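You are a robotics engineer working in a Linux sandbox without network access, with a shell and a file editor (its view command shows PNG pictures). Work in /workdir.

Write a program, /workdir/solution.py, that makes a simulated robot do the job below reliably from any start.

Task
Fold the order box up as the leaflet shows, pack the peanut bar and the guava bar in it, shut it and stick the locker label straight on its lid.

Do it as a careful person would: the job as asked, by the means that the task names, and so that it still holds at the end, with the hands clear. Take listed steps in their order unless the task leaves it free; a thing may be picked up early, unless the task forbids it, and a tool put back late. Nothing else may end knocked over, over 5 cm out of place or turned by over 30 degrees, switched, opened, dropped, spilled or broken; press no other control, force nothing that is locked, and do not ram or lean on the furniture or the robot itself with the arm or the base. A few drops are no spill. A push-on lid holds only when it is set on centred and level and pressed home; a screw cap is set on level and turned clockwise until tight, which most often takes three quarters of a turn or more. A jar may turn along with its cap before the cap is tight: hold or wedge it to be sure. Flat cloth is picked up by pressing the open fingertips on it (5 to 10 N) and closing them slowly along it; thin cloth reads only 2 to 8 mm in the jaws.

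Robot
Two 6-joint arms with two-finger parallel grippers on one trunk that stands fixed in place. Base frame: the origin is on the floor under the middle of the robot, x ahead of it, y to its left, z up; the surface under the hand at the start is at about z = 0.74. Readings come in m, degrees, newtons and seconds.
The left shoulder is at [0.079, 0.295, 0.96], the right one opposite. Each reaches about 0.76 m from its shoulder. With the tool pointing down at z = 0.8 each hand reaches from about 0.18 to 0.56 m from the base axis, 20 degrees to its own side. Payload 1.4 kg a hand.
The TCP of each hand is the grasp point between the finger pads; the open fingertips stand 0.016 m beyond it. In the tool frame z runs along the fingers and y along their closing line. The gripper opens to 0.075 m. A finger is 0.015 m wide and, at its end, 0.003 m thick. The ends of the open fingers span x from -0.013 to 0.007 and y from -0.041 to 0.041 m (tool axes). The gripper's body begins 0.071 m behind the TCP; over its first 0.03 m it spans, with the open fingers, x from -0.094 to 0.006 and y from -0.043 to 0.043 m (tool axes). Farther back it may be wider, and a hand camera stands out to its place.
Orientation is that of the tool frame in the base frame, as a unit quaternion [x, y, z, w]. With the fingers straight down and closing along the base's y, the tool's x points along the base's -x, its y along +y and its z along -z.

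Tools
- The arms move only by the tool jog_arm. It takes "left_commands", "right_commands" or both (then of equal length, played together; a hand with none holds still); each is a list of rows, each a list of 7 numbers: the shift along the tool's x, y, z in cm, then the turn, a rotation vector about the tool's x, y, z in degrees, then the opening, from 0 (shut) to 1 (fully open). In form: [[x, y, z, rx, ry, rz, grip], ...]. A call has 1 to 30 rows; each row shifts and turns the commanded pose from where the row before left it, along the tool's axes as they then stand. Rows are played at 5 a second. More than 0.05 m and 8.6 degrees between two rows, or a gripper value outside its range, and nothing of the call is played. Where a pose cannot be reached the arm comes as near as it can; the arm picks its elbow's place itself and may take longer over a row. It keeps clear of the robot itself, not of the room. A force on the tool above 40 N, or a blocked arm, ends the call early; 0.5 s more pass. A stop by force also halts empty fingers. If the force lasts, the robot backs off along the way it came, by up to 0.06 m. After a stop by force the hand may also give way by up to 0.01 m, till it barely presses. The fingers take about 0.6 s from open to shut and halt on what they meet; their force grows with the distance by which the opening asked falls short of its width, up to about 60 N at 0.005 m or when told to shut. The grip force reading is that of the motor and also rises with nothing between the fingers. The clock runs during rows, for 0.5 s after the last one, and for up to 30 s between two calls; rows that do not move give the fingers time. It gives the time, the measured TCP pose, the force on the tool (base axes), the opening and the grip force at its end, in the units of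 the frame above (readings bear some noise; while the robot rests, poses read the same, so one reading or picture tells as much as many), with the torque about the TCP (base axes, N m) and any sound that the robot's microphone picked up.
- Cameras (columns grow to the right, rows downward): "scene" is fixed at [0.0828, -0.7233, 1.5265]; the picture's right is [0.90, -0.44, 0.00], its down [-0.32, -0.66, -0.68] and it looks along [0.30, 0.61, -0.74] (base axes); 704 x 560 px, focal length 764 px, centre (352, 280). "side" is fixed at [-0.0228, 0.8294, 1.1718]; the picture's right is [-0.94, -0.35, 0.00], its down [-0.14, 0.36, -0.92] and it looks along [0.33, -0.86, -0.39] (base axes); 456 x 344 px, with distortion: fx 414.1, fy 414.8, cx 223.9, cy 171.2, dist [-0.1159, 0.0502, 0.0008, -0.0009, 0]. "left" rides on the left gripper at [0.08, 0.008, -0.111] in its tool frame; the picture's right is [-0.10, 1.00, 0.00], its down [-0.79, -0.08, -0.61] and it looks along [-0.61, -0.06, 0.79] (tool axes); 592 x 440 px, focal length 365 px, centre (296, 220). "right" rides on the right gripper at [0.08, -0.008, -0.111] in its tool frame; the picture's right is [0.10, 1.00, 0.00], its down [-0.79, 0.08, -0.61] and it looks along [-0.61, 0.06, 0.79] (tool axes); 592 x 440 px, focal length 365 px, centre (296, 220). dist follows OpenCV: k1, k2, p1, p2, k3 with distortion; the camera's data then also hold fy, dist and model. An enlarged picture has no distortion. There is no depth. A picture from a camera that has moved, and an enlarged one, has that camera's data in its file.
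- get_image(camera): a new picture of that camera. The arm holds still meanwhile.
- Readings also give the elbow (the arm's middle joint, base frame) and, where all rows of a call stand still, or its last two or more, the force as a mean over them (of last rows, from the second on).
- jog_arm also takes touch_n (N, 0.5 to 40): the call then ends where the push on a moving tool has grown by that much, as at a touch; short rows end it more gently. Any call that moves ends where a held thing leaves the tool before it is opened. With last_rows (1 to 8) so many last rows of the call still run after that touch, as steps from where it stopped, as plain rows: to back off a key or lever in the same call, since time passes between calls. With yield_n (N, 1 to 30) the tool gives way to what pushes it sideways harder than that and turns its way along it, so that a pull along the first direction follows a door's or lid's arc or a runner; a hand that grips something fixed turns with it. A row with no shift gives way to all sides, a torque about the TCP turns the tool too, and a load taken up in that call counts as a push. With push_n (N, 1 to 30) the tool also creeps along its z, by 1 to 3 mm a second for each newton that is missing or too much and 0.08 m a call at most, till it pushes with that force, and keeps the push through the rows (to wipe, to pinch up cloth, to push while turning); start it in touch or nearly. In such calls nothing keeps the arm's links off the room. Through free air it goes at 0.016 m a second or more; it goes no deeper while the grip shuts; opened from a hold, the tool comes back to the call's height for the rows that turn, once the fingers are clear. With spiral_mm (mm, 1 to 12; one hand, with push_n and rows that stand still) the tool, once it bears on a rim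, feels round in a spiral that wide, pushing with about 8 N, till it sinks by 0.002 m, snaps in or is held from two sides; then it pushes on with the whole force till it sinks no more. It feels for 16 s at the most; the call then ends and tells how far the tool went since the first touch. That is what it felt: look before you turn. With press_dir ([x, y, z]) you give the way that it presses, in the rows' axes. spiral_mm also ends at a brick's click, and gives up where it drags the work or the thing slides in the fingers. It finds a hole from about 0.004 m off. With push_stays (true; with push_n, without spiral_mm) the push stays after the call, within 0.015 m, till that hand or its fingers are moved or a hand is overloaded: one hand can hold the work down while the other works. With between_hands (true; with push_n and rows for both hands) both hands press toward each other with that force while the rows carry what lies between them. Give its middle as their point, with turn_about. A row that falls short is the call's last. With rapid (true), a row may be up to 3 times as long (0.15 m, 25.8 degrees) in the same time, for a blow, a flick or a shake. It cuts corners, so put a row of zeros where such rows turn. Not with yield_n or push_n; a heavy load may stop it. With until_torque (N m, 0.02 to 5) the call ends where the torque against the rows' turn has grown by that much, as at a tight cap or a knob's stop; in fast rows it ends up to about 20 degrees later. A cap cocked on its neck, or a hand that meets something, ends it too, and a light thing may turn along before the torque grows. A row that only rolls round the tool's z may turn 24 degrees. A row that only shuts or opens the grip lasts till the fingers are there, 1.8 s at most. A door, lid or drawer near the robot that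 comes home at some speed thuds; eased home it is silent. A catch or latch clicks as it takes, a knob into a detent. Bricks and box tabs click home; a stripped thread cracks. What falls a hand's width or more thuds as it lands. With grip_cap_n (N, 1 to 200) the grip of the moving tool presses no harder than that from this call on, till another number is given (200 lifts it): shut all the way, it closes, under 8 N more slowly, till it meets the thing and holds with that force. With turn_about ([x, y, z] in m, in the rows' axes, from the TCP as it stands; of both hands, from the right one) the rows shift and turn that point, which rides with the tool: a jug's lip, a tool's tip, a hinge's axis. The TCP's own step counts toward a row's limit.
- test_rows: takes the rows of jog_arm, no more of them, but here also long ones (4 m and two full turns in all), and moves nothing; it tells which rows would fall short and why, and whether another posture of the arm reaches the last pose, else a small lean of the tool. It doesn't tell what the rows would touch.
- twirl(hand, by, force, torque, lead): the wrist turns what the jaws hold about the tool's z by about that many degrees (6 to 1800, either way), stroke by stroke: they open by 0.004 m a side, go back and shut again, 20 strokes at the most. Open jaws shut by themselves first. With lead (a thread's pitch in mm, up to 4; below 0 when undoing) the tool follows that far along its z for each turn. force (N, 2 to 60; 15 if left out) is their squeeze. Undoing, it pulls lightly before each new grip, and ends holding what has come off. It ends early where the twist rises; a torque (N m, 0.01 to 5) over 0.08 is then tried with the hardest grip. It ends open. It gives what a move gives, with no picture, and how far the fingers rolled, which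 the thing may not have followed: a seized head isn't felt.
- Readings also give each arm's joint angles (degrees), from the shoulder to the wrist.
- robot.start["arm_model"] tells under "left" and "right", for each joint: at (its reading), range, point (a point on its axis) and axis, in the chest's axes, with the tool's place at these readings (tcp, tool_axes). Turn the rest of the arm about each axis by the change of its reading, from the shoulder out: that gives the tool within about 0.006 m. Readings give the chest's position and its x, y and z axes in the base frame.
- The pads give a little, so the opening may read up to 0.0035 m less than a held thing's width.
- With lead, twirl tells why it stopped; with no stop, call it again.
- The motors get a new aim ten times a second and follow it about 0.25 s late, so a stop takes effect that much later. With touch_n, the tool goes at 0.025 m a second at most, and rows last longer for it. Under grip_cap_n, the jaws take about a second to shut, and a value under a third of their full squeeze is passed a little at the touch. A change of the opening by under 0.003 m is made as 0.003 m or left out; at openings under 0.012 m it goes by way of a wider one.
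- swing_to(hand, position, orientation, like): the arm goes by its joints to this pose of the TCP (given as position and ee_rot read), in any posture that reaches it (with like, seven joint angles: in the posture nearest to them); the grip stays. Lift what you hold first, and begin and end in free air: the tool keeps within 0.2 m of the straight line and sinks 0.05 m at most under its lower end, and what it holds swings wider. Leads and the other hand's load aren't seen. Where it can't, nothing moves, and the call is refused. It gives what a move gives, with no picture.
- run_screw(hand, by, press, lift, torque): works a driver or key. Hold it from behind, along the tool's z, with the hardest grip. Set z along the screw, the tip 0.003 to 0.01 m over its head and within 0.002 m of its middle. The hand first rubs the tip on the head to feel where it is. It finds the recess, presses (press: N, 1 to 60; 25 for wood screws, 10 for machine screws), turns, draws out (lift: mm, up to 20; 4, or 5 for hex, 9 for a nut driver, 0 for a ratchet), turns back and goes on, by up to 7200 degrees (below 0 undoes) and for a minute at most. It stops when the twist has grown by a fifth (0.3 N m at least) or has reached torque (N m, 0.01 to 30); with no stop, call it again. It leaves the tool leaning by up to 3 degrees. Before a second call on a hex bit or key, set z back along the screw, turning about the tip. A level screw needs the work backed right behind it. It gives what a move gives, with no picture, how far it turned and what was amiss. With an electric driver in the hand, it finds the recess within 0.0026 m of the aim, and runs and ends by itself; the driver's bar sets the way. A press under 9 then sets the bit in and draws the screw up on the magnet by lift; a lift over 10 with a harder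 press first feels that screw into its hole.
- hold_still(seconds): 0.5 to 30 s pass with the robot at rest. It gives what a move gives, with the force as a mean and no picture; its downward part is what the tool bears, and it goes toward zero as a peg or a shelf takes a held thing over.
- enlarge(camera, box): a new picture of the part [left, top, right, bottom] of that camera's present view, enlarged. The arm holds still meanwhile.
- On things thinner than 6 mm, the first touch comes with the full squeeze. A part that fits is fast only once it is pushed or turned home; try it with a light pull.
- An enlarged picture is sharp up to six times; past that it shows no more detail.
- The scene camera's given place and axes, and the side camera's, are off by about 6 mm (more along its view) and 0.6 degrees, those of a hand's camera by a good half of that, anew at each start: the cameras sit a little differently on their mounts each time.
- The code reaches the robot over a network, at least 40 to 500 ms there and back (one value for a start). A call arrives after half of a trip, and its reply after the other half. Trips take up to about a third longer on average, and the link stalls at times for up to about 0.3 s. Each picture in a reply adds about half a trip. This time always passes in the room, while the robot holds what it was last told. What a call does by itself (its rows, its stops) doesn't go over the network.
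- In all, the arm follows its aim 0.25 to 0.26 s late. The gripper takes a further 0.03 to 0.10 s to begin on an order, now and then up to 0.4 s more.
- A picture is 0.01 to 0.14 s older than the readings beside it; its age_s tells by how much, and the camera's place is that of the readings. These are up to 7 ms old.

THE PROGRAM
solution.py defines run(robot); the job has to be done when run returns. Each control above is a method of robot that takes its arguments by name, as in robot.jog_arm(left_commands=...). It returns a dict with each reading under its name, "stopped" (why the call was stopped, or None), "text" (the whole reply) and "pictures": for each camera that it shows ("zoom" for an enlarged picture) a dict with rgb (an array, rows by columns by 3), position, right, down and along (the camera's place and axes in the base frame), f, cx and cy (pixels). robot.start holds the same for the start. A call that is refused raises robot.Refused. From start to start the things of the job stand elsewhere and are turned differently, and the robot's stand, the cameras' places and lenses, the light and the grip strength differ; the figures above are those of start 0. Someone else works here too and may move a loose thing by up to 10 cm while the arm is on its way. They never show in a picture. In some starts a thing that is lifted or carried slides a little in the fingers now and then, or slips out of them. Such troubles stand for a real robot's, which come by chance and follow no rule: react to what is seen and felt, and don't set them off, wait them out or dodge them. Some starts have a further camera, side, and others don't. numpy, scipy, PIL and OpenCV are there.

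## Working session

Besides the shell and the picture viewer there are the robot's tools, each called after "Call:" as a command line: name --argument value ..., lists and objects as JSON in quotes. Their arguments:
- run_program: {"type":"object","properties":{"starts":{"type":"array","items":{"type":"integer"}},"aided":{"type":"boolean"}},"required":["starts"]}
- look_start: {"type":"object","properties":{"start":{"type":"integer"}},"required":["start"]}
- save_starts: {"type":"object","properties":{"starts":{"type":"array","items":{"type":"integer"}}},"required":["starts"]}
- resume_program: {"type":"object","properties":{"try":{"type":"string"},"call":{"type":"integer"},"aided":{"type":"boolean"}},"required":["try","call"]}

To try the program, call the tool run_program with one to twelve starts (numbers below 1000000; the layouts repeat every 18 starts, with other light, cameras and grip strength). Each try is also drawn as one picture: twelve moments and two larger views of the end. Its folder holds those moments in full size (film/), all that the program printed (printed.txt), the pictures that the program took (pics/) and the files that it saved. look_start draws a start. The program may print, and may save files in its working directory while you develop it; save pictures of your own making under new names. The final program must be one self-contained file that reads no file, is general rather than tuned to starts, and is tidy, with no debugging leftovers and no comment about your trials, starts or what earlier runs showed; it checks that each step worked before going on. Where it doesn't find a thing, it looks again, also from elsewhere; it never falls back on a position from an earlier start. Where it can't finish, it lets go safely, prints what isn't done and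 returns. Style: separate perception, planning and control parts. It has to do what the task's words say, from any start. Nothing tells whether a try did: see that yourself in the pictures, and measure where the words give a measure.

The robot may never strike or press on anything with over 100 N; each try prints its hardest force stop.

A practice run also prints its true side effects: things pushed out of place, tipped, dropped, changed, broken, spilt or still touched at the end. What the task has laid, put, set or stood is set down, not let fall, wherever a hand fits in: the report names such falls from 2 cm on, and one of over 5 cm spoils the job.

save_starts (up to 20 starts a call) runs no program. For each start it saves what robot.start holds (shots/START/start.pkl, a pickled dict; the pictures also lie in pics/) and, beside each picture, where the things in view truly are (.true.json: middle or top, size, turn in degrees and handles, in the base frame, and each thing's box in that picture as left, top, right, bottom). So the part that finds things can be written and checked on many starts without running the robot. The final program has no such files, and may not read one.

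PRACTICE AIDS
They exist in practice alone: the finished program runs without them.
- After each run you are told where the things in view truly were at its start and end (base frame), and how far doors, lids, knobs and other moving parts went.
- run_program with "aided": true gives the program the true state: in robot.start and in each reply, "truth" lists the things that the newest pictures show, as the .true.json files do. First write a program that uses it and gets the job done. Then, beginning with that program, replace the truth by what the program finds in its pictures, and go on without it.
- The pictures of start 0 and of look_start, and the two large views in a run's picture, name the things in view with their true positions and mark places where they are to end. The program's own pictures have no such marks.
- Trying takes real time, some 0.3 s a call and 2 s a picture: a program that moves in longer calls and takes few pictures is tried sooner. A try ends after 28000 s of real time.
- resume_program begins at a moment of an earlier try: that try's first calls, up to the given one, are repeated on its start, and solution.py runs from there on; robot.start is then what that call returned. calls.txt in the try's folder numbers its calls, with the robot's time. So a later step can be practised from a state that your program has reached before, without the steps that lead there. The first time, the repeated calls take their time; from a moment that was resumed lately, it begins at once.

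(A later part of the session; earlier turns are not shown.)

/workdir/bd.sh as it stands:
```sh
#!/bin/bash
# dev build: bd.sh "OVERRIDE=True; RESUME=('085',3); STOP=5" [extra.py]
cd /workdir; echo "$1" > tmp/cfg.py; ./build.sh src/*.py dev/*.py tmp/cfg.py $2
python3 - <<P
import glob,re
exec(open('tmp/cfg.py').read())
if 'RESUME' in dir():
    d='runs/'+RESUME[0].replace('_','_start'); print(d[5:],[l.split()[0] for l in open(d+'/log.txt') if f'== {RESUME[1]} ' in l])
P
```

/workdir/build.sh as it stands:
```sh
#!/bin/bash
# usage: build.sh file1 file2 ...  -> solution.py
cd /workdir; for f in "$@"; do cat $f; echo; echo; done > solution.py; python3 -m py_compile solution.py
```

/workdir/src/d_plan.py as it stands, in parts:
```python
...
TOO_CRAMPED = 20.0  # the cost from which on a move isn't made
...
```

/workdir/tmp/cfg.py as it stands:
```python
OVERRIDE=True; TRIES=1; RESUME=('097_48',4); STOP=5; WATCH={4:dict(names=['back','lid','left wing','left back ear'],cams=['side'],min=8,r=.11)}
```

View /workdir/tmp/m.png

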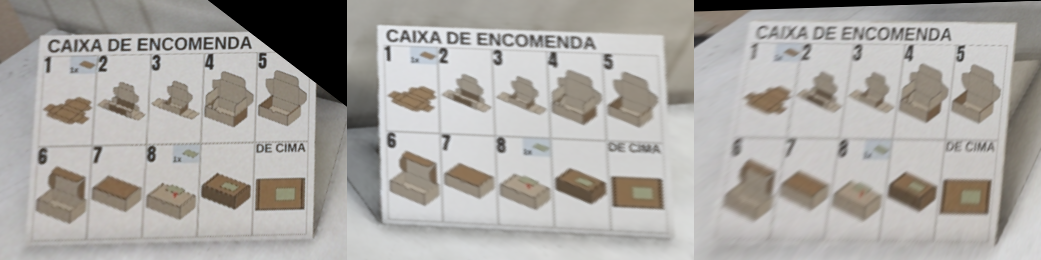

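```bash
cd /workdir
./bd.sh "OVERRIDE=False; TRIES=3"
```

```text
(no output)
```

Call:
run_program --starts '[55,57,58,60,62,65,66,70]' --aided true

```text
start 55: the program ran to its end; ended at 1608 s after 931 calls; force stops 0; side effects: ob box lid is still touched; ob box flap is still touched; picture: runs/099_start55/film.png
truly, at the start (base frame, m): order box middle [0.265, 0.152, 0.741], turned -100.0 degrees; peanut bar middle [0.433, 0.394, 0.748], turned -55.0 degrees; order box inside top [0.269, 0.151, 0.743], turned -100.0 degrees; guava bar middle [0.232, 0.493, 0.748], turned -31.0 degrees; locker label middle [0.44, -0.245, 0.815], turned -91.0 degrees; order box right outer wall middle [0.243, 0.032, 0.741], turned to -0.0 degrees (shut 90.0, open 0.0); order box right wall top middle [0.237, 0.0, 0.741], turned to 0.0 degrees (shut 90.0, open 0.0); order box right back ear middle [0.327, 0.024, 0.741], turned to 0.0 degrees (shut 90.0, open 0.0); order box right inner wall middle [0.232, -0.032, 0.741], turned to 0.0 degrees (shut 90.0, open 0.0); order box left inner wall middle [0.299, 0.336, 0.741], turned to 0.0 degrees (shut 90.0, open 0.0); order box right front ear middle [0.162, 0.054, 0.741], turned to -0.0 degrees (shut 90.0, open 0.0); order box left wall top middle [0.293, 0.304, 0.741], turned to 0.0 degrees (shut 90.0, open 0.0); order box back wall middle [0.35, 0.137, 0.741], turned to -0.0 degrees (shut 90.0, open 0.0); order box left outer wall middle [0.287, 0.273, 0.741], turned to -0.0 degrees (shut 90.0, open 0.0); order box front wall middle [0.181, 0.167, 0.741], turned to 0.0 degrees (shut 90.0, open 0.0); order box right lid wing middle [0.414, 0.02, 0.741], turned to 0.0 degrees (shut 90.0, open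 0.0)
truly, at the end (base frame, m): order box middle [0.406, 0.106, 0.741], turned -90.0 degrees; peanut bar middle [0.407, 0.075, 0.751], turned -90.0 degrees; order box inside top [0.41, 0.106, 0.743], turned -90.0 degrees; guava bar middle [0.402, 0.142, 0.751], turned -90.0 degrees; locker label middle [0.44, -0.245, 0.815], turned -91.0 degrees; order box tuck flap middle [0.348, 0.107, 0.803], turned to 84.6 degrees (shut 90.0, open 0.0); order box front wall middle [0.35, 0.107, 0.77], turned to 90.6 degrees (shut 90.0, open 0.0); order box lid middle [0.409, 0.106, 0.813], turned to 74.9 degrees (shut 90.0, open 0.0); order box left lid wing middle [0.403, 0.186, 0.793], turned to 96.5 degrees (shut 90.0, open 0.0); order box left wall top middle [0.407, 0.197, 0.8], turned to 87.4 degrees (shut 90.0, open 0.0); order box left front ear middle [0.375, 0.197, 0.769], turned to 89.5 degrees (shut 90.0, open 0.0); order box left inner wall middle [0.407, 0.193, 0.771], turned to 91.9 degrees (shut 90.0, open 0.0); order box left outer wall middle [0.407, 0.2, 0.771], turned to 89.5 degrees (shut 90.0, open 0.0); order box left back ear middle [0.438, 0.196, 0.769], turned to 89.5 degrees (shut 90.0, open 0.0); order box right lid wing middle [0.403, 0.025, 0.793], turned to 90.8 degrees (shut 90.0, open 0.0); order box back wall middle [0.463, 0.106, 0.771], turned to 90.6 degrees (shut 90.0, open 0.0)
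truly, parts that move: order box right outer wall turns from 90 (shut) to 0 (open) degrees: -0 at the start, -0 to 90.4 on the way, 89.5 at the end; order box right wall top turns from 90 (shut) to 0 (open) degrees: 0 at the start, -0.3 to 98.7 on the way, 88.5 at the end; order box right back ear turns from 90 (shut) to 0 (open) degrees: 0 at the start, -27.8 to 145.9 on the way, 89.5 at the end; order box right inner wall turns from 90 (shut) to 0 (open) degrees: 0 at the start, 0 to 109.3 on the way, 90.8 at the end; order box left inner wall turns from 90 (shut) to 0 (open) degrees: 0 at the start, 0 to 109.4 on the way, 91.9 at the end; order box right front ear turns from 90 (shut) to 0 (open) degrees: -0 at the start, -39.1 to 152.4 on the way, 89.5 at the end; order box left wall top turns from 90 (shut) to 0 (open) degrees: 0 at the start, -0.4 to 90.9 on the way, 87.4 at the end; order box back wall turns from 90 (shut) to 0 (open) degrees: -0 at the start, -0 to 147.8 on the way, 90.6 at the end

start 57: the program ran to its end; ended at 1351 s after 748 calls; force stops 0; side effects: none; picture: runs/099_start57/film.png
truly, at the start (base frame, m): order box middle [0.367, 0.088, 0.741], turned -108.0 degrees; peanut bar middle [0.354, 0.493, 0.748], turned 53.0 degrees; order box inside top [0.371, 0.087, 0.743], turned -108.0 degrees; guava bar middle [0.563, 0.324, 0.748], turned -10.0 degrees; locker label middle [0.464, -0.288, 0.815], turned -52.0 degrees; order box right front ear middle [0.252, 0.004, 0.741], turned to -0.0 degrees (shut 90.0, open 0.0); order box right wall top middle [0.32, -0.06, 0.741], turned to 0.0 degrees (shut 90.0, open 0.0); order box right outer wall middle [0.33, -0.029, 0.741], turned to -0.0 degrees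 (shut 90.0, open 0.0); order box right inner wall middle [0.31, -0.09, 0.741], turned to 0.0 degrees (shut 90.0, open 0.0); order box left inner wall middle [0.424, 0.265, 0.741], turned to 0.0 degrees (shut 90.0, open 0.0); order box left front ear middle [0.322, 0.223, 0.741], turned to -0.0 degrees (shut 90.0, open 0.0); order box left wall top middle [0.415, 0.235, 0.741], turned to 0.0 degrees (shut 90.0, open 0.0); order box right back ear middle [0.412, -0.047, 0.741], turned to 0.0 degrees (shut 90.0, open 0.0); order box front wall middle [0.286, 0.114, 0.741], turned to 0.0 degrees (shut 90.0, open 0.0); order box left outer wall middle [0.405, 0.204, 0.741], turned to -0.0 degrees (shut 90.0, open 0.0); order box back wall middle [0.449, 0.062, 0.741], turned to -0.0 degrees (shut 90.0, open 0.0)
truly, at the end (base frame, m): order box middle [0.382, 0.068, 0.741], turned -60.0 degrees; peanut bar middle [0.399, 0.042, 0.751], turned 120.0 degrees; order box inside top [0.386, 0.07, 0.743], turned -60.0 degrees; guava bar middle [0.367, 0.097, 0.751], turned -61.0 degrees; locker label middle [0.384, 0.068, 0.799], turned -60.0 degrees; label feeder middle [0.511, -0.251, 0.777], turned -52.0 degrees; order box left wall top middle [0.338, 0.146, 0.8], turned to 85.4 degrees (shut 90.0, open 0.0); order box left outer wall middle [0.336, 0.149, 0.771], turned to 89.5 degrees (shut 90.0, open 0.0); order box left back ear middle [0.365, 0.162, 0.769], turned to 89.5 degrees (shut 90.0, open 0.0); order box left inner wall middle [0.34, 0.143, 0.772], turned to 93.8 degrees (shut 90.0, open 0.0); order box left lid wing middle [0.343, 0.138, 0.776], turned to 95.2 degrees (shut 90.0, open 0.0); order box left front ear middle [0.31, 0.131, 0.769], turned to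 89.5 degrees (shut 90.0, open 0.0); order box right wall top middle [0.427, -0.01, 0.799], turned to 91.1 degrees (shut 90.0, open 0.0); order box right front ear middle [0.399, -0.026, 0.769], turned to 89.5 degrees (shut 90.0, open 0.0); order box right outer wall middle [0.429, -0.013, 0.771], turned to 89.5 degrees (shut 90.0, open 0.0); order box lid middle [0.383, 0.068, 0.797], turned to 91.3 degrees (shut 90.0, open 0.0)
truly, parts that move: order box right front ear turns from 90 (shut) to 0 (open) degrees: -0 at the start, -27.5 to 151 on the way, 89.5 at the end; order box right wall top turns from 90 (shut) to 0 (open) degrees: 0 at the start, -0.2 to 98.6 on the way, 91.1 at the end; order box right outer wall turns from 90 (shut) to 0 (open) degrees: -0 at the start, -0 to 90.4 on the way, 89.5 at the end; order box right inner wall turns from 90 (shut) to 0 (open) degrees: 0 at the start, 0 to 99.1 on the way, 88.2 at the end; order box left inner wall turns from 90 (shut) to 0 (open) degrees: 0 at the start, 0 to 110.8 on the way, 93.8 at the end; order box left front ear turns from 90 (shut) to 0 (open) degrees: -0 at the start, -27.5 to 157.1 on the way, 89.5 at the end; order box left wall top turns from 90 (shut) to 0 (open) degrees: 0 at the start, -0.2 to 89.4 on the way, 85.4 at the end; order box right back ear turns from 90 (shut) to 0 (open) degrees: 0 at the start, -56 to 146.2 on the way, 89.5 at the end

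start 58: the program ran to its end; ended at 1402 s after 838 calls; force stops 0; side effects: none; picture: runs/099_start58/film.png
truly, at the start (base frame, m): order box middle [0.365, 0.065, 0.741], turned -96.0 degrees; peanut bar middle [0.58, 0.353, 0.748], turned 123.0 degrees; order box inside top [0.369, 0.064, 0.743], turned -96.0 degrees; guava bar middle [0.319, 0.309, 0.748], turned 105.0 degrees; locker label middle [0.524, -0.265, 0.815], turned -123.0 degrees; order box left inner wall middle [0.386, 0.25, 0.741], turned to 0.0 degrees (shut 90.0, open 0.0); order box left wall top middle [0.382, 0.219, 0.741], turned to 0.0 degrees (shut 90.0, open 0.0); order box left front ear middle [0.294, 0.188, 0.741], turned to -0.0 degrees (shut 90.0, open 0.0); order box left outer wall middle [0.379, 0.186, 0.741], turned to -0.0 degrees (shut 90.0, open 0.0); order box right front ear middle [0.269, -0.04, 0.741], turned to -0.0 degrees (shut 90.0, open 0.0); order box right outer wall middle [0.352, -0.057, 0.741], turned to -0.0 degrees (shut 90.0, open 0.0); order box right wall top middle [0.348, -0.089, 0.741], turned to 0.0 degrees (shut 90.0, open 0.0); order box left back ear middle [0.461, 0.17, 0.741], turned to 0.0 degrees (shut 90.0, open 0.0); order box right inner wall middle [0.345, -0.121, 0.741], turned to 0.0 degrees (shut 90.0, open 0.0); order box front wall middle [0.281, 0.074, 0.741], turned to 0.0 degrees (shut 90.0, open 0.0); order box right back ear middle [0.437, -0.059, 0.741], turned to 0.0 degrees (shut 90.0, open 0.0)
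truly, at the end (base frame, m): order box middle [0.373, 0.035, 0.741], turned -96.0 degrees; peanut bar middle [0.371, 0.005, 0.751], turned 84.0 degrees; order box inside top [0.377, 0.034, 0.743], turned -96.0 degrees; guava bar middle [0.375, 0.068, 0.751], turned 84.0 degrees; locker label middle [0.373, 0.033, 0.799], turned -96.0 degrees; order box left wall top middle [0.382, 0.124, 0.8], turned to 88.0 degrees (shut 90.0, open 0.0); order box right wall top middle [0.363, -0.055, 0.8], turned to 88.5 degrees (shut 90.0, open 0.0); order box left front ear middle [0.35, 0.127, 0.77], turned to 89.5 degrees (shut 90.0, open 0.0); order box left outer wall middle [0.382, 0.128, 0.771], turned to 89.5 degrees (shut 90.0, open 0.0); order box right outer wall middle [0.363, -0.059, 0.771], turned to 89.5 degrees (shut 90.0, open 0.0); order box left inner wall middle [0.381, 0.121, 0.771], turned to 91.3 degrees (shut 90.0, open 0.0); order box right inner wall middle [0.364, -0.051, 0.771], turned to 90.7 degrees (shut 90.0, open 0.0); order box left lid wing middle [0.381, 0.115, 0.776], turned to 93.2 degrees (shut 90.0, open 0.0); order box right lid wing middle [0.365, -0.046, 0.776], turned to 93.4 degrees (shut 90.0, open 0.0); order box left back ear middle [0.413, 0.121, 0.769], turned to 89.5 degrees (shut 90.0, open 0.0); order box right back ear middle [0.394, -0.058, 0.769], turned to 89.5 degrees (shut 90.0, open 0.0)
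truly, parts that move: order box left inner wall turns from 90 (shut) to 0 (open) degrees: 0 at the start, 0 to 109 on the way, 91.3 at the end; order box left wall top turns from 90 (shut) to 0 (open) degrees: 0 at the start, -0.3 to 97.4 on the way, 88 at the end; order box left front ear turns from 90 (shut) to 0 (open) degrees: -0 at the start, -29.3 to 155.9 on the way, 89.5 at the end; order box left outer wall turns from 90 (shut) to 0 (open) degrees: -0 at the start, -8.1 to 90.5 on the way, 89.5 at the end; order box right front ear turns from 90 (shut) to 0 (open) degrees: -0 at the start, -29.3 to 155.8 on the way, 89.5 at the end; order box right outer wall turns from 90 (shut) to 0 (open) degrees: -0 at the start, -0 to 90.4 on the way, 89.5 at the end; order box right wall top turns from 90 (shut) to 0 (open) degrees: 0 at the start, -0.3 to 99.4 on the way, 88.5 at the end; order box left back ear turns from 90 (shut) to 0 (open) degrees: 0 at the start, -25.6 to 147 on the way, 89.5 at the end

start 60: the program ran to its end; ended at 1143 s after 596 calls; force stops 1, the hardest at 40 N; side effects: none; picture: runs/099_start60/film.png
truly, at the start (base frame, m): order box middle [0.383, 0.064, 0.741], turned -81.0 degrees; peanut bar middle [0.291, 0.34, 0.748], turned -121.0 degrees; order box inside top [0.386, 0.065, 0.743], turned -81.0 degrees; guava bar middle [0.489, 0.389, 0.748], turned 20.0 degrees; locker label middle [0.399, -0.27, 0.815], turned -128.0 degrees; order box right front ear middle [0.317, -0.062, 0.741], turned to -0.0 degrees (shut 90.0, open 0.0); order box left wall top middle [0.359, 0.217, 0.741], turned to 0.0 degrees (shut 90.0, open 0.0); order box left inner wall middle [0.354, 0.249, 0.741],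 turned to 0.0 degrees (shut 90.0, open 0.0); order box left outer wall middle [0.364, 0.185, 0.741], turned to -0.0 degrees (shut 90.0, open 0.0); order box left front ear middle [0.282, 0.165, 0.741], turned to -0.0 degrees (shut 90.0, open 0.0); order box front wall middle [0.298, 0.051, 0.741], turned to 0.0 degrees (shut 90.0, open 0.0); order box right outer wall middle [0.401, -0.057, 0.741], turned to -0.0 degrees (shut 90.0, open 0.0); order box right wall top middle [0.406, -0.089, 0.741], turned to 0.0 degrees (shut 90.0, open 0.0); order box left back ear middle [0.448, 0.19, 0.741], turned to 0.0 degrees (shut 90.0, open 0.0); order box right inner wall middle [0.411, -0.12, 0.741], turned to 0.0 degrees (shut 90.0, open 0.0); order box right back ear middle [0.483, -0.037, 0.741], turned to 0.0 degrees (shut 90.0, open 0.0)
truly, at the end (base frame, m): order box middle [0.397, 0.088, 0.741], turned -89.0 degrees; peanut bar middle [0.527, 0.271, 0.748], turned -90.0 degrees; order box inside top [0.401, 0.088, 0.743], turned -89.0 degrees; guava bar middle [0.489, 0.389, 0.748], turned 20.0 degrees; locker label middle [0.399, -0.27, 0.815], turned -128.0 degrees; order box left lid wing middle [0.47, 0.192, 0.854], turned to 0.0 degrees (shut 90.0, open 0.0); label feeder middle [0.446, -0.307, 0.777], turned -128.0 degrees; order box left wall top middle [0.395, 0.23, 0.775], turned to 80.8 degrees (shut 90.0, open 0.0); order box left inner wall middle [0.395, 0.205, 0.762], turned to 101.0 degrees (shut 90.0, open 0.0); order box left outer wall middle [0.395, 0.206, 0.757], turned to 31.3 degrees (shut 90.0, open 0.0); order box left back ear middle [0.432, 0.179, 0.773], turned to 89.3 degrees (shut 90.0, open 0.0); order box left front ear middle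 [0.364, 0.176, 0.769], turned to 94.3 degrees (shut 90.0, open 0.0); order box right inner wall middle [0.399, -0.098, 0.742], turned to 0.1 degrees (shut 90.0, open 0.0); order box tuck flap middle [0.484, 0.089, 0.932], turned to 1.0 degrees (shut 90.0, open 0.0); order box right lid wing middle [0.473, -0.014, 0.854], turned to 0.2 degrees (shut 90.0, open 0.0); order box right wall top middle [0.399, -0.067, 0.742], turned to 0.1 degrees (shut 90.0, open 0.0)
truly, parts that move: order box right front ear turns from 90 (shut) to 0 (open) degrees: -0 at the start, -42.1 to 155 on the way, 90.1 at the end; order box left wall top turns from 90 (shut) to 0 (open) degrees: 0 at the start, -0.2 to 95.8 on the way, 80.8 at the end; order box left inner wall turns from 90 (shut) to 0 (open) degrees: 0 at the start, 0 to 103.3 on the way, 101 at the end; order box left outer wall turns from 90 (shut) to 0 (open) degrees: -0 at the start, -0 to 90.4 on the way, 31.3 at the end; order box left front ear turns from 90 (shut) to 0 (open) degrees: -0 at the start, -38 to 155.2 on the way, 94.3 at the end; order box front wall turns from 90 (shut) to 0 (open) degrees: 0 at the start, 0 to 150.2 on the way, 89.9 at the end; order box right outer wall turns from 90 (shut) to 0 (open) degrees: -0 at the start, -0 to 2.4 on the way, 0 at the end; order box right wall top turns from 90 (shut) to 0 (open) degrees: 0 at the start, 0 to 0.1 on the way, 0.1 at the end

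start 62: the program ran to its end; ended at 96 s after 72 calls; force stops 0; side effects: none; picture: runs/099_start62/film.png
truly, at the start (base frame, m): order box middle [0.255, 0.04, 0.741], turned -97.0 degrees; peanut bar middle [0.293, 0.349, 0.748], turned -24.0 degrees; order box inside top [0.259, 0.039, 0.743], turned -97.0 degrees; guava bar middle [0.476, 0.243, 0.748], turned 57.0 degrees; locker label middle [0.448, -0.336, 0.815], turned -70.0 degrees; order box right outer wall middle [0.24, -0.082, 0.741], turned to -0.0 degrees (shut 90.0, open 0.0); order box right wall top middle [0.236, -0.114, 0.741], turned to 0.0 degrees (shut 90.0, open 0.0); order box right back ear middle [0.324, -0.085, 0.741], turned to 0.0 degrees (shut 90.0, open 0.0); order box right inner wall middle [0.232, -0.146, 0.741], turned to 0.0 degrees (shut 90.0, open 0.0); order box right front ear middle [0.157, -0.064, 0.741], turned to -0.0 degrees (shut 90.0, open 0.0); order box left inner wall middle [0.278, 0.225, 0.741], turned to 0.0 degrees (shut 90.0, open 0.0); order box back wall middle [0.34, 0.029, 0.741], turned to -0.0 degrees (shut 90.0, open 0.0); order box right lid wing middle [0.411, -0.084, 0.741], turned to 0.0 degrees (shut 90.0, open 0.0); order box left wall top middle [0.274, 0.193, 0.741], turned to 0.0 degrees (shut 90.0, open 0.0); order box front wall middle [0.17, 0.05, 0.741], turned to 0.0 degrees (shut 90.0, open 0.0); order box left back ear middle [0.353, 0.143, 0.741], turned to 0.0 degrees (shut 90.0, open 0.0)
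truly, at the end (base frame, m): order box middle [0.255, 0.04, 0.741], turned -97.0 degrees; peanut bar middle [0.293, 0.349, 0.748], turned -24.0 degrees; order box inside top [0.259, 0.039, 0.743], turned -97.0 degrees; guava bar middle [0.476, 0.243, 0.748], turned 57.0 degrees; locker label middle [0.448, -0.336, 0.815], turned -70.0 degrees; order box right inner wall middle [0.232, -0.146, 0.741], turned to 0.0 degrees (shut 90.0, open 0.0); order box right wall top middle [0.236, -0.114, 0.741], turned to 0.0 degrees (shut 90.0, open 0.0); order box left inner wall middle [0.278, 0.225, 0.741], turned to 0.0 degrees (shut 90.0, open 0.0); order box right outer wall middle [0.24, -0.082, 0.741], turned to -0.0 degrees (shut 90.0, open 0.0); order box right back ear middle [0.324, -0.085, 0.741], turned to 0.0 degrees (shut 90.0, open 0.0); order box left wall top middle [0.274, 0.193, 0.741], turned to 0.0 degrees (shut 90.0, open 0.0); order box right front ear middle [0.157, -0.064, 0.741], turned to -0.0 degrees (shut 90.0, open 0.0); order box left outer wall middle [0.27, 0.161, 0.741], turned to -0.0 degrees (shut 90.0, open 0.0); order box left back ear middle [0.353, 0.143, 0.741], turned to 0.0 degrees (shut 90.0, open 0.0); order box right lid wing middle [0.411, -0.084, 0.741], turned to 0.0 degrees (shut 90.0, open 0.0); order box left front ear middle [0.186, 0.164, 0.741], turned to -0.0 degrees (shut 90.0, open 0.0)
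truly, parts that move: order box right outer wall turns from 90 (shut) to 0 (open) degrees: -0 at the start, -0 to -0 on the way, -0 at the end; order box right wall top turns from 90 (shut) to 0 (open) degrees: 0 at the start, 0 to 0 on the way, 0 at the end; order box right back ear turns from 90 (shut) to 0 (open) degrees: 0 at the start, 0 to 0 on the way, 0 at the end; order box right inner wall turns from 90 (shut) to 0 (open) degrees: 0 at the start, 0 to 0 on the way, 0 at the end; order box right front ear turns from 90 (shut) to 0 (open) degrees: -0 at the start, -0 to -0 on the way, -0 at the end; order box left inner wall turns from 90 (shut) to 0 (open) degrees: 0 at the start, 0 to 0 on the way, 0 at the end; order box back wall turns from 90 (shut) to 0 (open) degrees: -0 at the start, -0 to -0 on the way, -0 at the end; order box right lid wing turns from 90 (shut) to 0 (open) degrees: 0 at the start, 0 to 0 on the way, 0 at the end

start 65: the program ran to its end; ended at 1378 s after 740 calls; force stops 0; side effects: none; picture: runs/099_start65/film.png
truly, at the start (base frame, m): order box middle [0.448, 0.087, 0.741], turned -124.0 degrees; peanut bar middle [0.548, 0.399, 0.748], turned 54.0 degrees; order box inside top [0.452, 0.085, 0.743], turned -124.0 degrees; guava bar middle [0.569, 0.546, 0.748], turned -37.0 degrees; locker label middle [0.376, -0.263, 0.815], turned -78.0 degrees; order box right front ear middle [0.314, 0.039, 0.741], turned to -0.0 degrees (shut 90.0, open 0.0); order box right inner wall middle [0.344, -0.068, 0.741], turned to 0.0 degrees (shut 90.0, open 0.0); order box right wall top middle [0.362, -0.041, 0.741], turned to 0.0 degrees (shut 90.0, open 0.0); order box right outer wall middle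 [0.38, -0.014, 0.741], turned to -0.0 degrees (shut 90.0, open 0.0); order box front wall middle [0.377, 0.135, 0.741], turned to 0.0 degrees (shut 90.0, open 0.0); order box right back ear middle [0.454, -0.055, 0.741], turned to 0.0 degrees (shut 90.0, open 0.0); order box left front ear middle [0.442, 0.23, 0.741], turned to -0.0 degrees (shut 90.0, open 0.0); order box back wall middle [0.519, 0.04, 0.741], turned to -0.0 degrees (shut 90.0, open 0.0); label feeder middle [0.435, -0.251, 0.777], turned -78.0 degrees; order box right lid wing middle [0.532, -0.093, 0.741], turned to 0.0 degrees (shut 90.0, open 0.0); order box left outer wall middle [0.516, 0.189, 0.741], turned to -0.0 degrees (shut 90.0, open 0.0)
truly, at the end (base frame, m): order box middle [0.383, 0.099, 0.741], turned -87.0 degrees; peanut bar middle [0.386, 0.068, 0.751], turned 93.0 degrees; order box inside top [0.387, 0.099, 0.743], turned -87.0 degrees; guava bar middle [0.38, 0.133, 0.751], turned -87.0 degrees; locker label middle [0.376, -0.263, 0.815], turned -78.0 degrees; label feeder middle [0.435, -0.251, 0.777], turned -78.0 degrees; order box left wall top middle [0.379, 0.189, 0.8], turned to 90.3 degrees (shut 90.0, open 0.0); order box left front ear middle [0.347, 0.188, 0.769], turned to 89.5 degrees (shut 90.0, open 0.0); order box left lid wing middle [0.417, 0.181, 0.856], turned to 94.7 degrees (shut 90.0, open 0.0); order box right lid wing middle [0.426, 0.014, 0.856], turned to 76.9 degrees (shut 90.0, open 0.0); order box left outer wall middle [0.379, 0.193, 0.771], turned to 89.5 degrees (shut 90.0, open 0.0); order box left inner wall middle [0.379, 0.185, 0.771], turned to 89.0 degrees (shut 90.0, open 0.0); order box right wall top middle [0.387, 0.009, 0.8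], turned to 90.3 degrees (shut 90.0, open 0.0); order box left back ear middle [0.411, 0.191, 0.77], turned to 89.5 degrees (shut 90.0, open 0.0); order box right outer wall middle [0.388, 0.006, 0.771], turned to 89.5 degrees (shut 90.0, open 0.0); order box right front ear middle [0.356, 0.008, 0.769], turned to 89.5 degrees (shut 90.0, open 0.0)
truly, parts that move: order box right front ear turns from 90 (shut) to 0 (open) degrees: -0 at the start, -27.9 to 146.9 on the way, 89.5 at the end; order box right inner wall turns from 90 (shut) to 0 (open) degrees: 0 at the start, 0 to 107.9 on the way, 89 at the end; order box right wall top turns from 90 (shut) to 0 (open) degrees: 0 at the start, 0 to 98.5 on the way, 90.3 at the end; order box right outer wall turns from 90 (shut) to 0 (open) degrees: -0 at the start, -0 to 90.4 on the way, 89.5 at the end; order box front wall turns from 90 (shut) to 0 (open) degrees: 0 at the start, 0 to 146.8 on the way, 89.7 at the end; order box right back ear turns from 90 (shut) to 0 (open) degrees: 0 at the start, -66.3 to 146.2 on the way, 89.5 at the end; order box left front ear turns from 90 (shut) to 0 (open) degrees: -0 at the start, -27.9 to 154.6 on the way, 89.5 at the end; order box back wall turns from 90 (shut) to 0 (open) degrees: -0 at the start, -0 to 158.1 on the way, 89.2 at the end

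start 66: the program ran to its end; ended at 122 s after 64 calls; force stops 0; side effects: none; picture: runs/099_start66/film.png
truly, at the start (base frame, m): order box middle [0.401, 0.138, 0.741], turned -79.0 degrees; peanut bar middle [0.453, 0.428, 0.748], turned 72.0 degrees; order box inside top [0.405, 0.139, 0.743], turned -79.0 degrees; guava bar middle [0.572, 0.396, 0.748], turned 25.0 degrees; locker label middle [0.559, -0.233, 0.815], turned -71.0 degrees; order box right front ear middle [0.341, 0.009, 0.741], turned to -0.0 degrees (shut 90.0, open 0.0); order box front wall middle [0.318, 0.121, 0.741], turned to 0.0 degrees (shut 90.0, open 0.0); order box right outer wall middle [0.425, 0.018, 0.741], turned to -0.0 degrees (shut 90.0, open 0.0); order box right wall top middle [0.432, -0.014, 0.741], turned to 0.0 degrees (shut 90.0, open 0.0); order box right inner wall middle [0.438, -0.045, 0.741], turned to 0.0 degrees (shut 90.0, open 0.0); order box left front ear middle [0.296, 0.234, 0.741], turned to -0.0 degrees (shut 90.0, open 0.0); order box right back ear middle [0.506, 0.042, 0.741], turned to 0.0 degrees (shut 90.0, open 0.0); order box back wall middle [0.485, 0.155, 0.741], turned to -0.0 degrees (shut 90.0, open 0.0); order box left outer wall middle [0.377, 0.258, 0.741], turned to -0.0 degrees (shut 90.0, open 0.0); order box left wall top middle [0.371, 0.29, 0.741], turned to 0.0 degrees (shut 90.0, open 0.0); order box left inner wall middle [0.364, 0.321, 0.741], turned to 0.0 degrees (shut 90.0, open 0.0)
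truly, at the end (base frame, m): order box middle [0.401, 0.138, 0.741], turned -79.0 degrees; peanut bar middle [0.453, 0.428, 0.748], turned 72.0 degrees; order box inside top [0.405, 0.139, 0.743], turned -79.0 degrees; guava bar middle [0.572, 0.396, 0.748], turned 25.0 degrees; locker label middle [0.559, -0.233, 0.815], turned -71.0 degrees; order box left front ear middle [0.296, 0.234, 0.741], turned to -0.0 degrees (shut 90.0, open 0.0); order box left inner wall middle [0.364, 0.321, 0.741], turned to 0.0 degrees (shut 90.0, open 0.0); order box left wall top middle [0.371, 0.29, 0.741], turned to 0.0 degrees (shut 90.0, open 0.0); order box left outer wall middle [0.377, 0.258, 0.741], turned to -0.0 degrees (shut 90.0, open 0.0); order box left back ear middle [0.461, 0.267, 0.741], turned to 0.0 degrees (shut 90.0, open 0.0); order box front wall middle [0.318, 0.121, 0.741], turned to 0.0 degrees (shut 90.0, open 0.0); order box right inner wall middle [0.438, -0.045, 0.741], turned to 0.0 degrees (shut 90.0, open 0.0); order box right front ear middle [0.341, 0.009, 0.741], turned to -0.0 degrees (shut 90.0, open 0.0); order box right wall top middle [0.432, -0.014, 0.741], turned to 0.0 degrees (shut 90.0, open 0.0); order box back wall middle [0.485, 0.155, 0.741], turned to -0.0 degrees (shut 90.0, open 0.0); order box left lid wing middle [0.548, 0.273, 0.741], turned to 0.0 degrees (shut 90.0, open 0.0)
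truly, parts that move: order box right front ear turns from 90 (shut) to 0 (open) degrees: -0 at the start, -0 to -0 on the way, -0 at the end; order box front wall turns from 90 (shut) to 0 (open) degrees: 0 at the start, 0 to 0 on the way, 0 at the end; order box right outer wall turns from 90 (shut) to 0 (open) degrees: -0 at the start, -0 to -0 on the way, -0 at the end; order box right wall top turns from 90 (shut) to 0 (open) degrees: 0 at the start, 0 to 0 on the way, 0 at the end; order box right inner wall turns from 90 (shut) to 0 (open) degrees: 0 at the start, 0 to 0 on the way, 0 at the end; order box left front ear turns from 90 (shut) to 0 (open) degrees: -0 at the start, -0 to -0 on the way, -0 at the end; order box right back ear turns from 90 (shut) to 0 (open) degrees: 0 at the start, 0 to 0 on the way, 0 at the end; order box back wall turns from 90 (shut) to 0 (open) degrees: -0 at the start, -0 to -0 on the way, -0 at the end

start 70: the program ran to its end; ended at 1121 s after 617 calls; force stops 1, the hardest at 40 N; side effects: ob box is still touched; ob box right side is still touched; ob box left inner is still touched; picture: runs/099_start70/film.png
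truly, at the start (base frame, m): order box middle [0.251, 0.02, 0.741], turned -64.0 degrees; peanut bar middle [0.29, 0.287, 0.748], turned -146.0 degrees; order box inside top [0.254, 0.021, 0.743], turned -64.0 degrees; guava bar middle [0.431, 0.333, 0.748], turned -130.0 degrees; locker label middle [0.474, -0.346, 0.815], turned -51.0 degrees; order box right outer wall middle [0.305, -0.09, 0.741], turned to -0.0 degrees (shut 90.0, open 0.0); order box right front ear middle [0.226, -0.121, 0.741], turned to -0.0 degrees (shut 90.0, open 0.0); order box right wall top middle [0.319, -0.119, 0.741], turned to 0.0 degrees (shut 90.0, open 0.0); order box front wall middle [0.174, -0.018, 0.741], turned to 0.0 degrees (shut 90.0, open 0.0); order box right back ear middle [0.377, -0.046, 0.741], turned to 0.0 degrees (shut 90.0, open 0.0); order box right inner wall middle [0.333, -0.148, 0.741], turned to 0.0 degrees (shut 90.0, open 0.0); order box back wall middle [0.327, 0.058, 0.741], turned to -0.0 degrees (shut 90.0, open 0.0); order box left lid wing middle [0.357, 0.188, 0.741], turned to 0.0 degrees (shut 90.0, open 0.0); order box left back ear middle [0.275, 0.16, 0.741], turned to 0.0 degrees (shut 90.0, open 0.0); order box lid middle [0.402, 0.095, 0.741], turned to -0.0 degrees (shut 90.0, open 0.0); order box right lid wing middle [0.449, 0.003, 0.741], turned to 0.0 degrees (shut 90.0, open 0.0)
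truly, at the end (base frame, m): order box middle [0.387, 0.033, 0.741], turned -92.0 degrees; peanut bar middle [0.414, 0.47, 0.748], turned -91.0 degrees; order box inside top [0.391, 0.033, 0.743], turned -92.0 degrees; guava bar middle [0.441, 0.353, 0.748], turned -91.0 degrees; locker label middle [0.474, -0.346, 0.815], turned -51.0 degrees; order box right back ear middle [0.418, -0.058, 0.771], turned to 89.1 degrees (shut 90.0, open 0.0); order box left inner wall middle [0.39, 0.113, 0.774], turned to 89.7 degrees (shut 90.0, open 0.0); order box left outer wall middle [0.39, 0.127, 0.771], turned to 88.6 degrees (shut 90.0, open 0.0); order box right outer wall middle [0.384, -0.089, 0.741], turned to -0.0 degrees (shut 90.0, open 0.0); order box right front ear middle [0.352, -0.056, 0.77], turned to 89.4 degrees (shut 90.0, open 0.0); order box left wall top middle [0.39, 0.124, 0.8], turned to 74.9 degrees (shut 90.0, open 0.0); order box left back ear middle [0.423, 0.122, 0.771], turned to 89.4 degrees (shut 90.0, open 0.0); order box right wall top middle [0.383, -0.122, 0.742], turned to 0.7 degrees (shut 90.0, open 0.0); order box front wall middle [0.33, 0.035, 0.77], turned to 87.8 degrees (shut 90.0, open 0.0); order box right inner wall middle [0.382, -0.153, 0.742], turned to 0.1 degrees (shut 90.0, open 0.0); order box back wall middle [0.445, 0.032, 0.771], turned to 86.8 degrees (shut 90.0, open 0.0)
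truly, parts that move: order box right outer wall turns from 90 (shut) to 0 (open) degrees: -0 at the start, -0 to 1.8 on the way, -0 at the end; order box right front ear turns from 90 (shut) to 0 (open) degrees: -0 at the start, -27.9 to 151 on the way, 89.4 at the end; order box right wall top turns from 90 (shut) to 0 (open) degrees: 0 at the start, 0 to 0.7 on the way, 0.7 at the end; order box front wall turns from 90 (shut) to 0 (open) degrees: 0 at the start, 0 to 146.9 on the way, 87.8 at the end; order box right back ear turns from 90 (shut) to 0 (open) degrees: 0 at the start, -27.8 to 150.6 on the way, 89.1 at the end; order box right inner wall turns from 90 (shut) to 0 (open) degrees: 0 at the start, 0 to 0.1 on the way, 0.1 at the end; order box back wall turns from 90 (shut) to 0 (open) degrees: -0 at the start, -0 to 148.1 on the way, 86.8 at the end; order box left lid wing turns from 90 (shut) to 0 (open) degrees: 0 at the start, -13.3 to 0.3 on the way, -13.2 at the end
```

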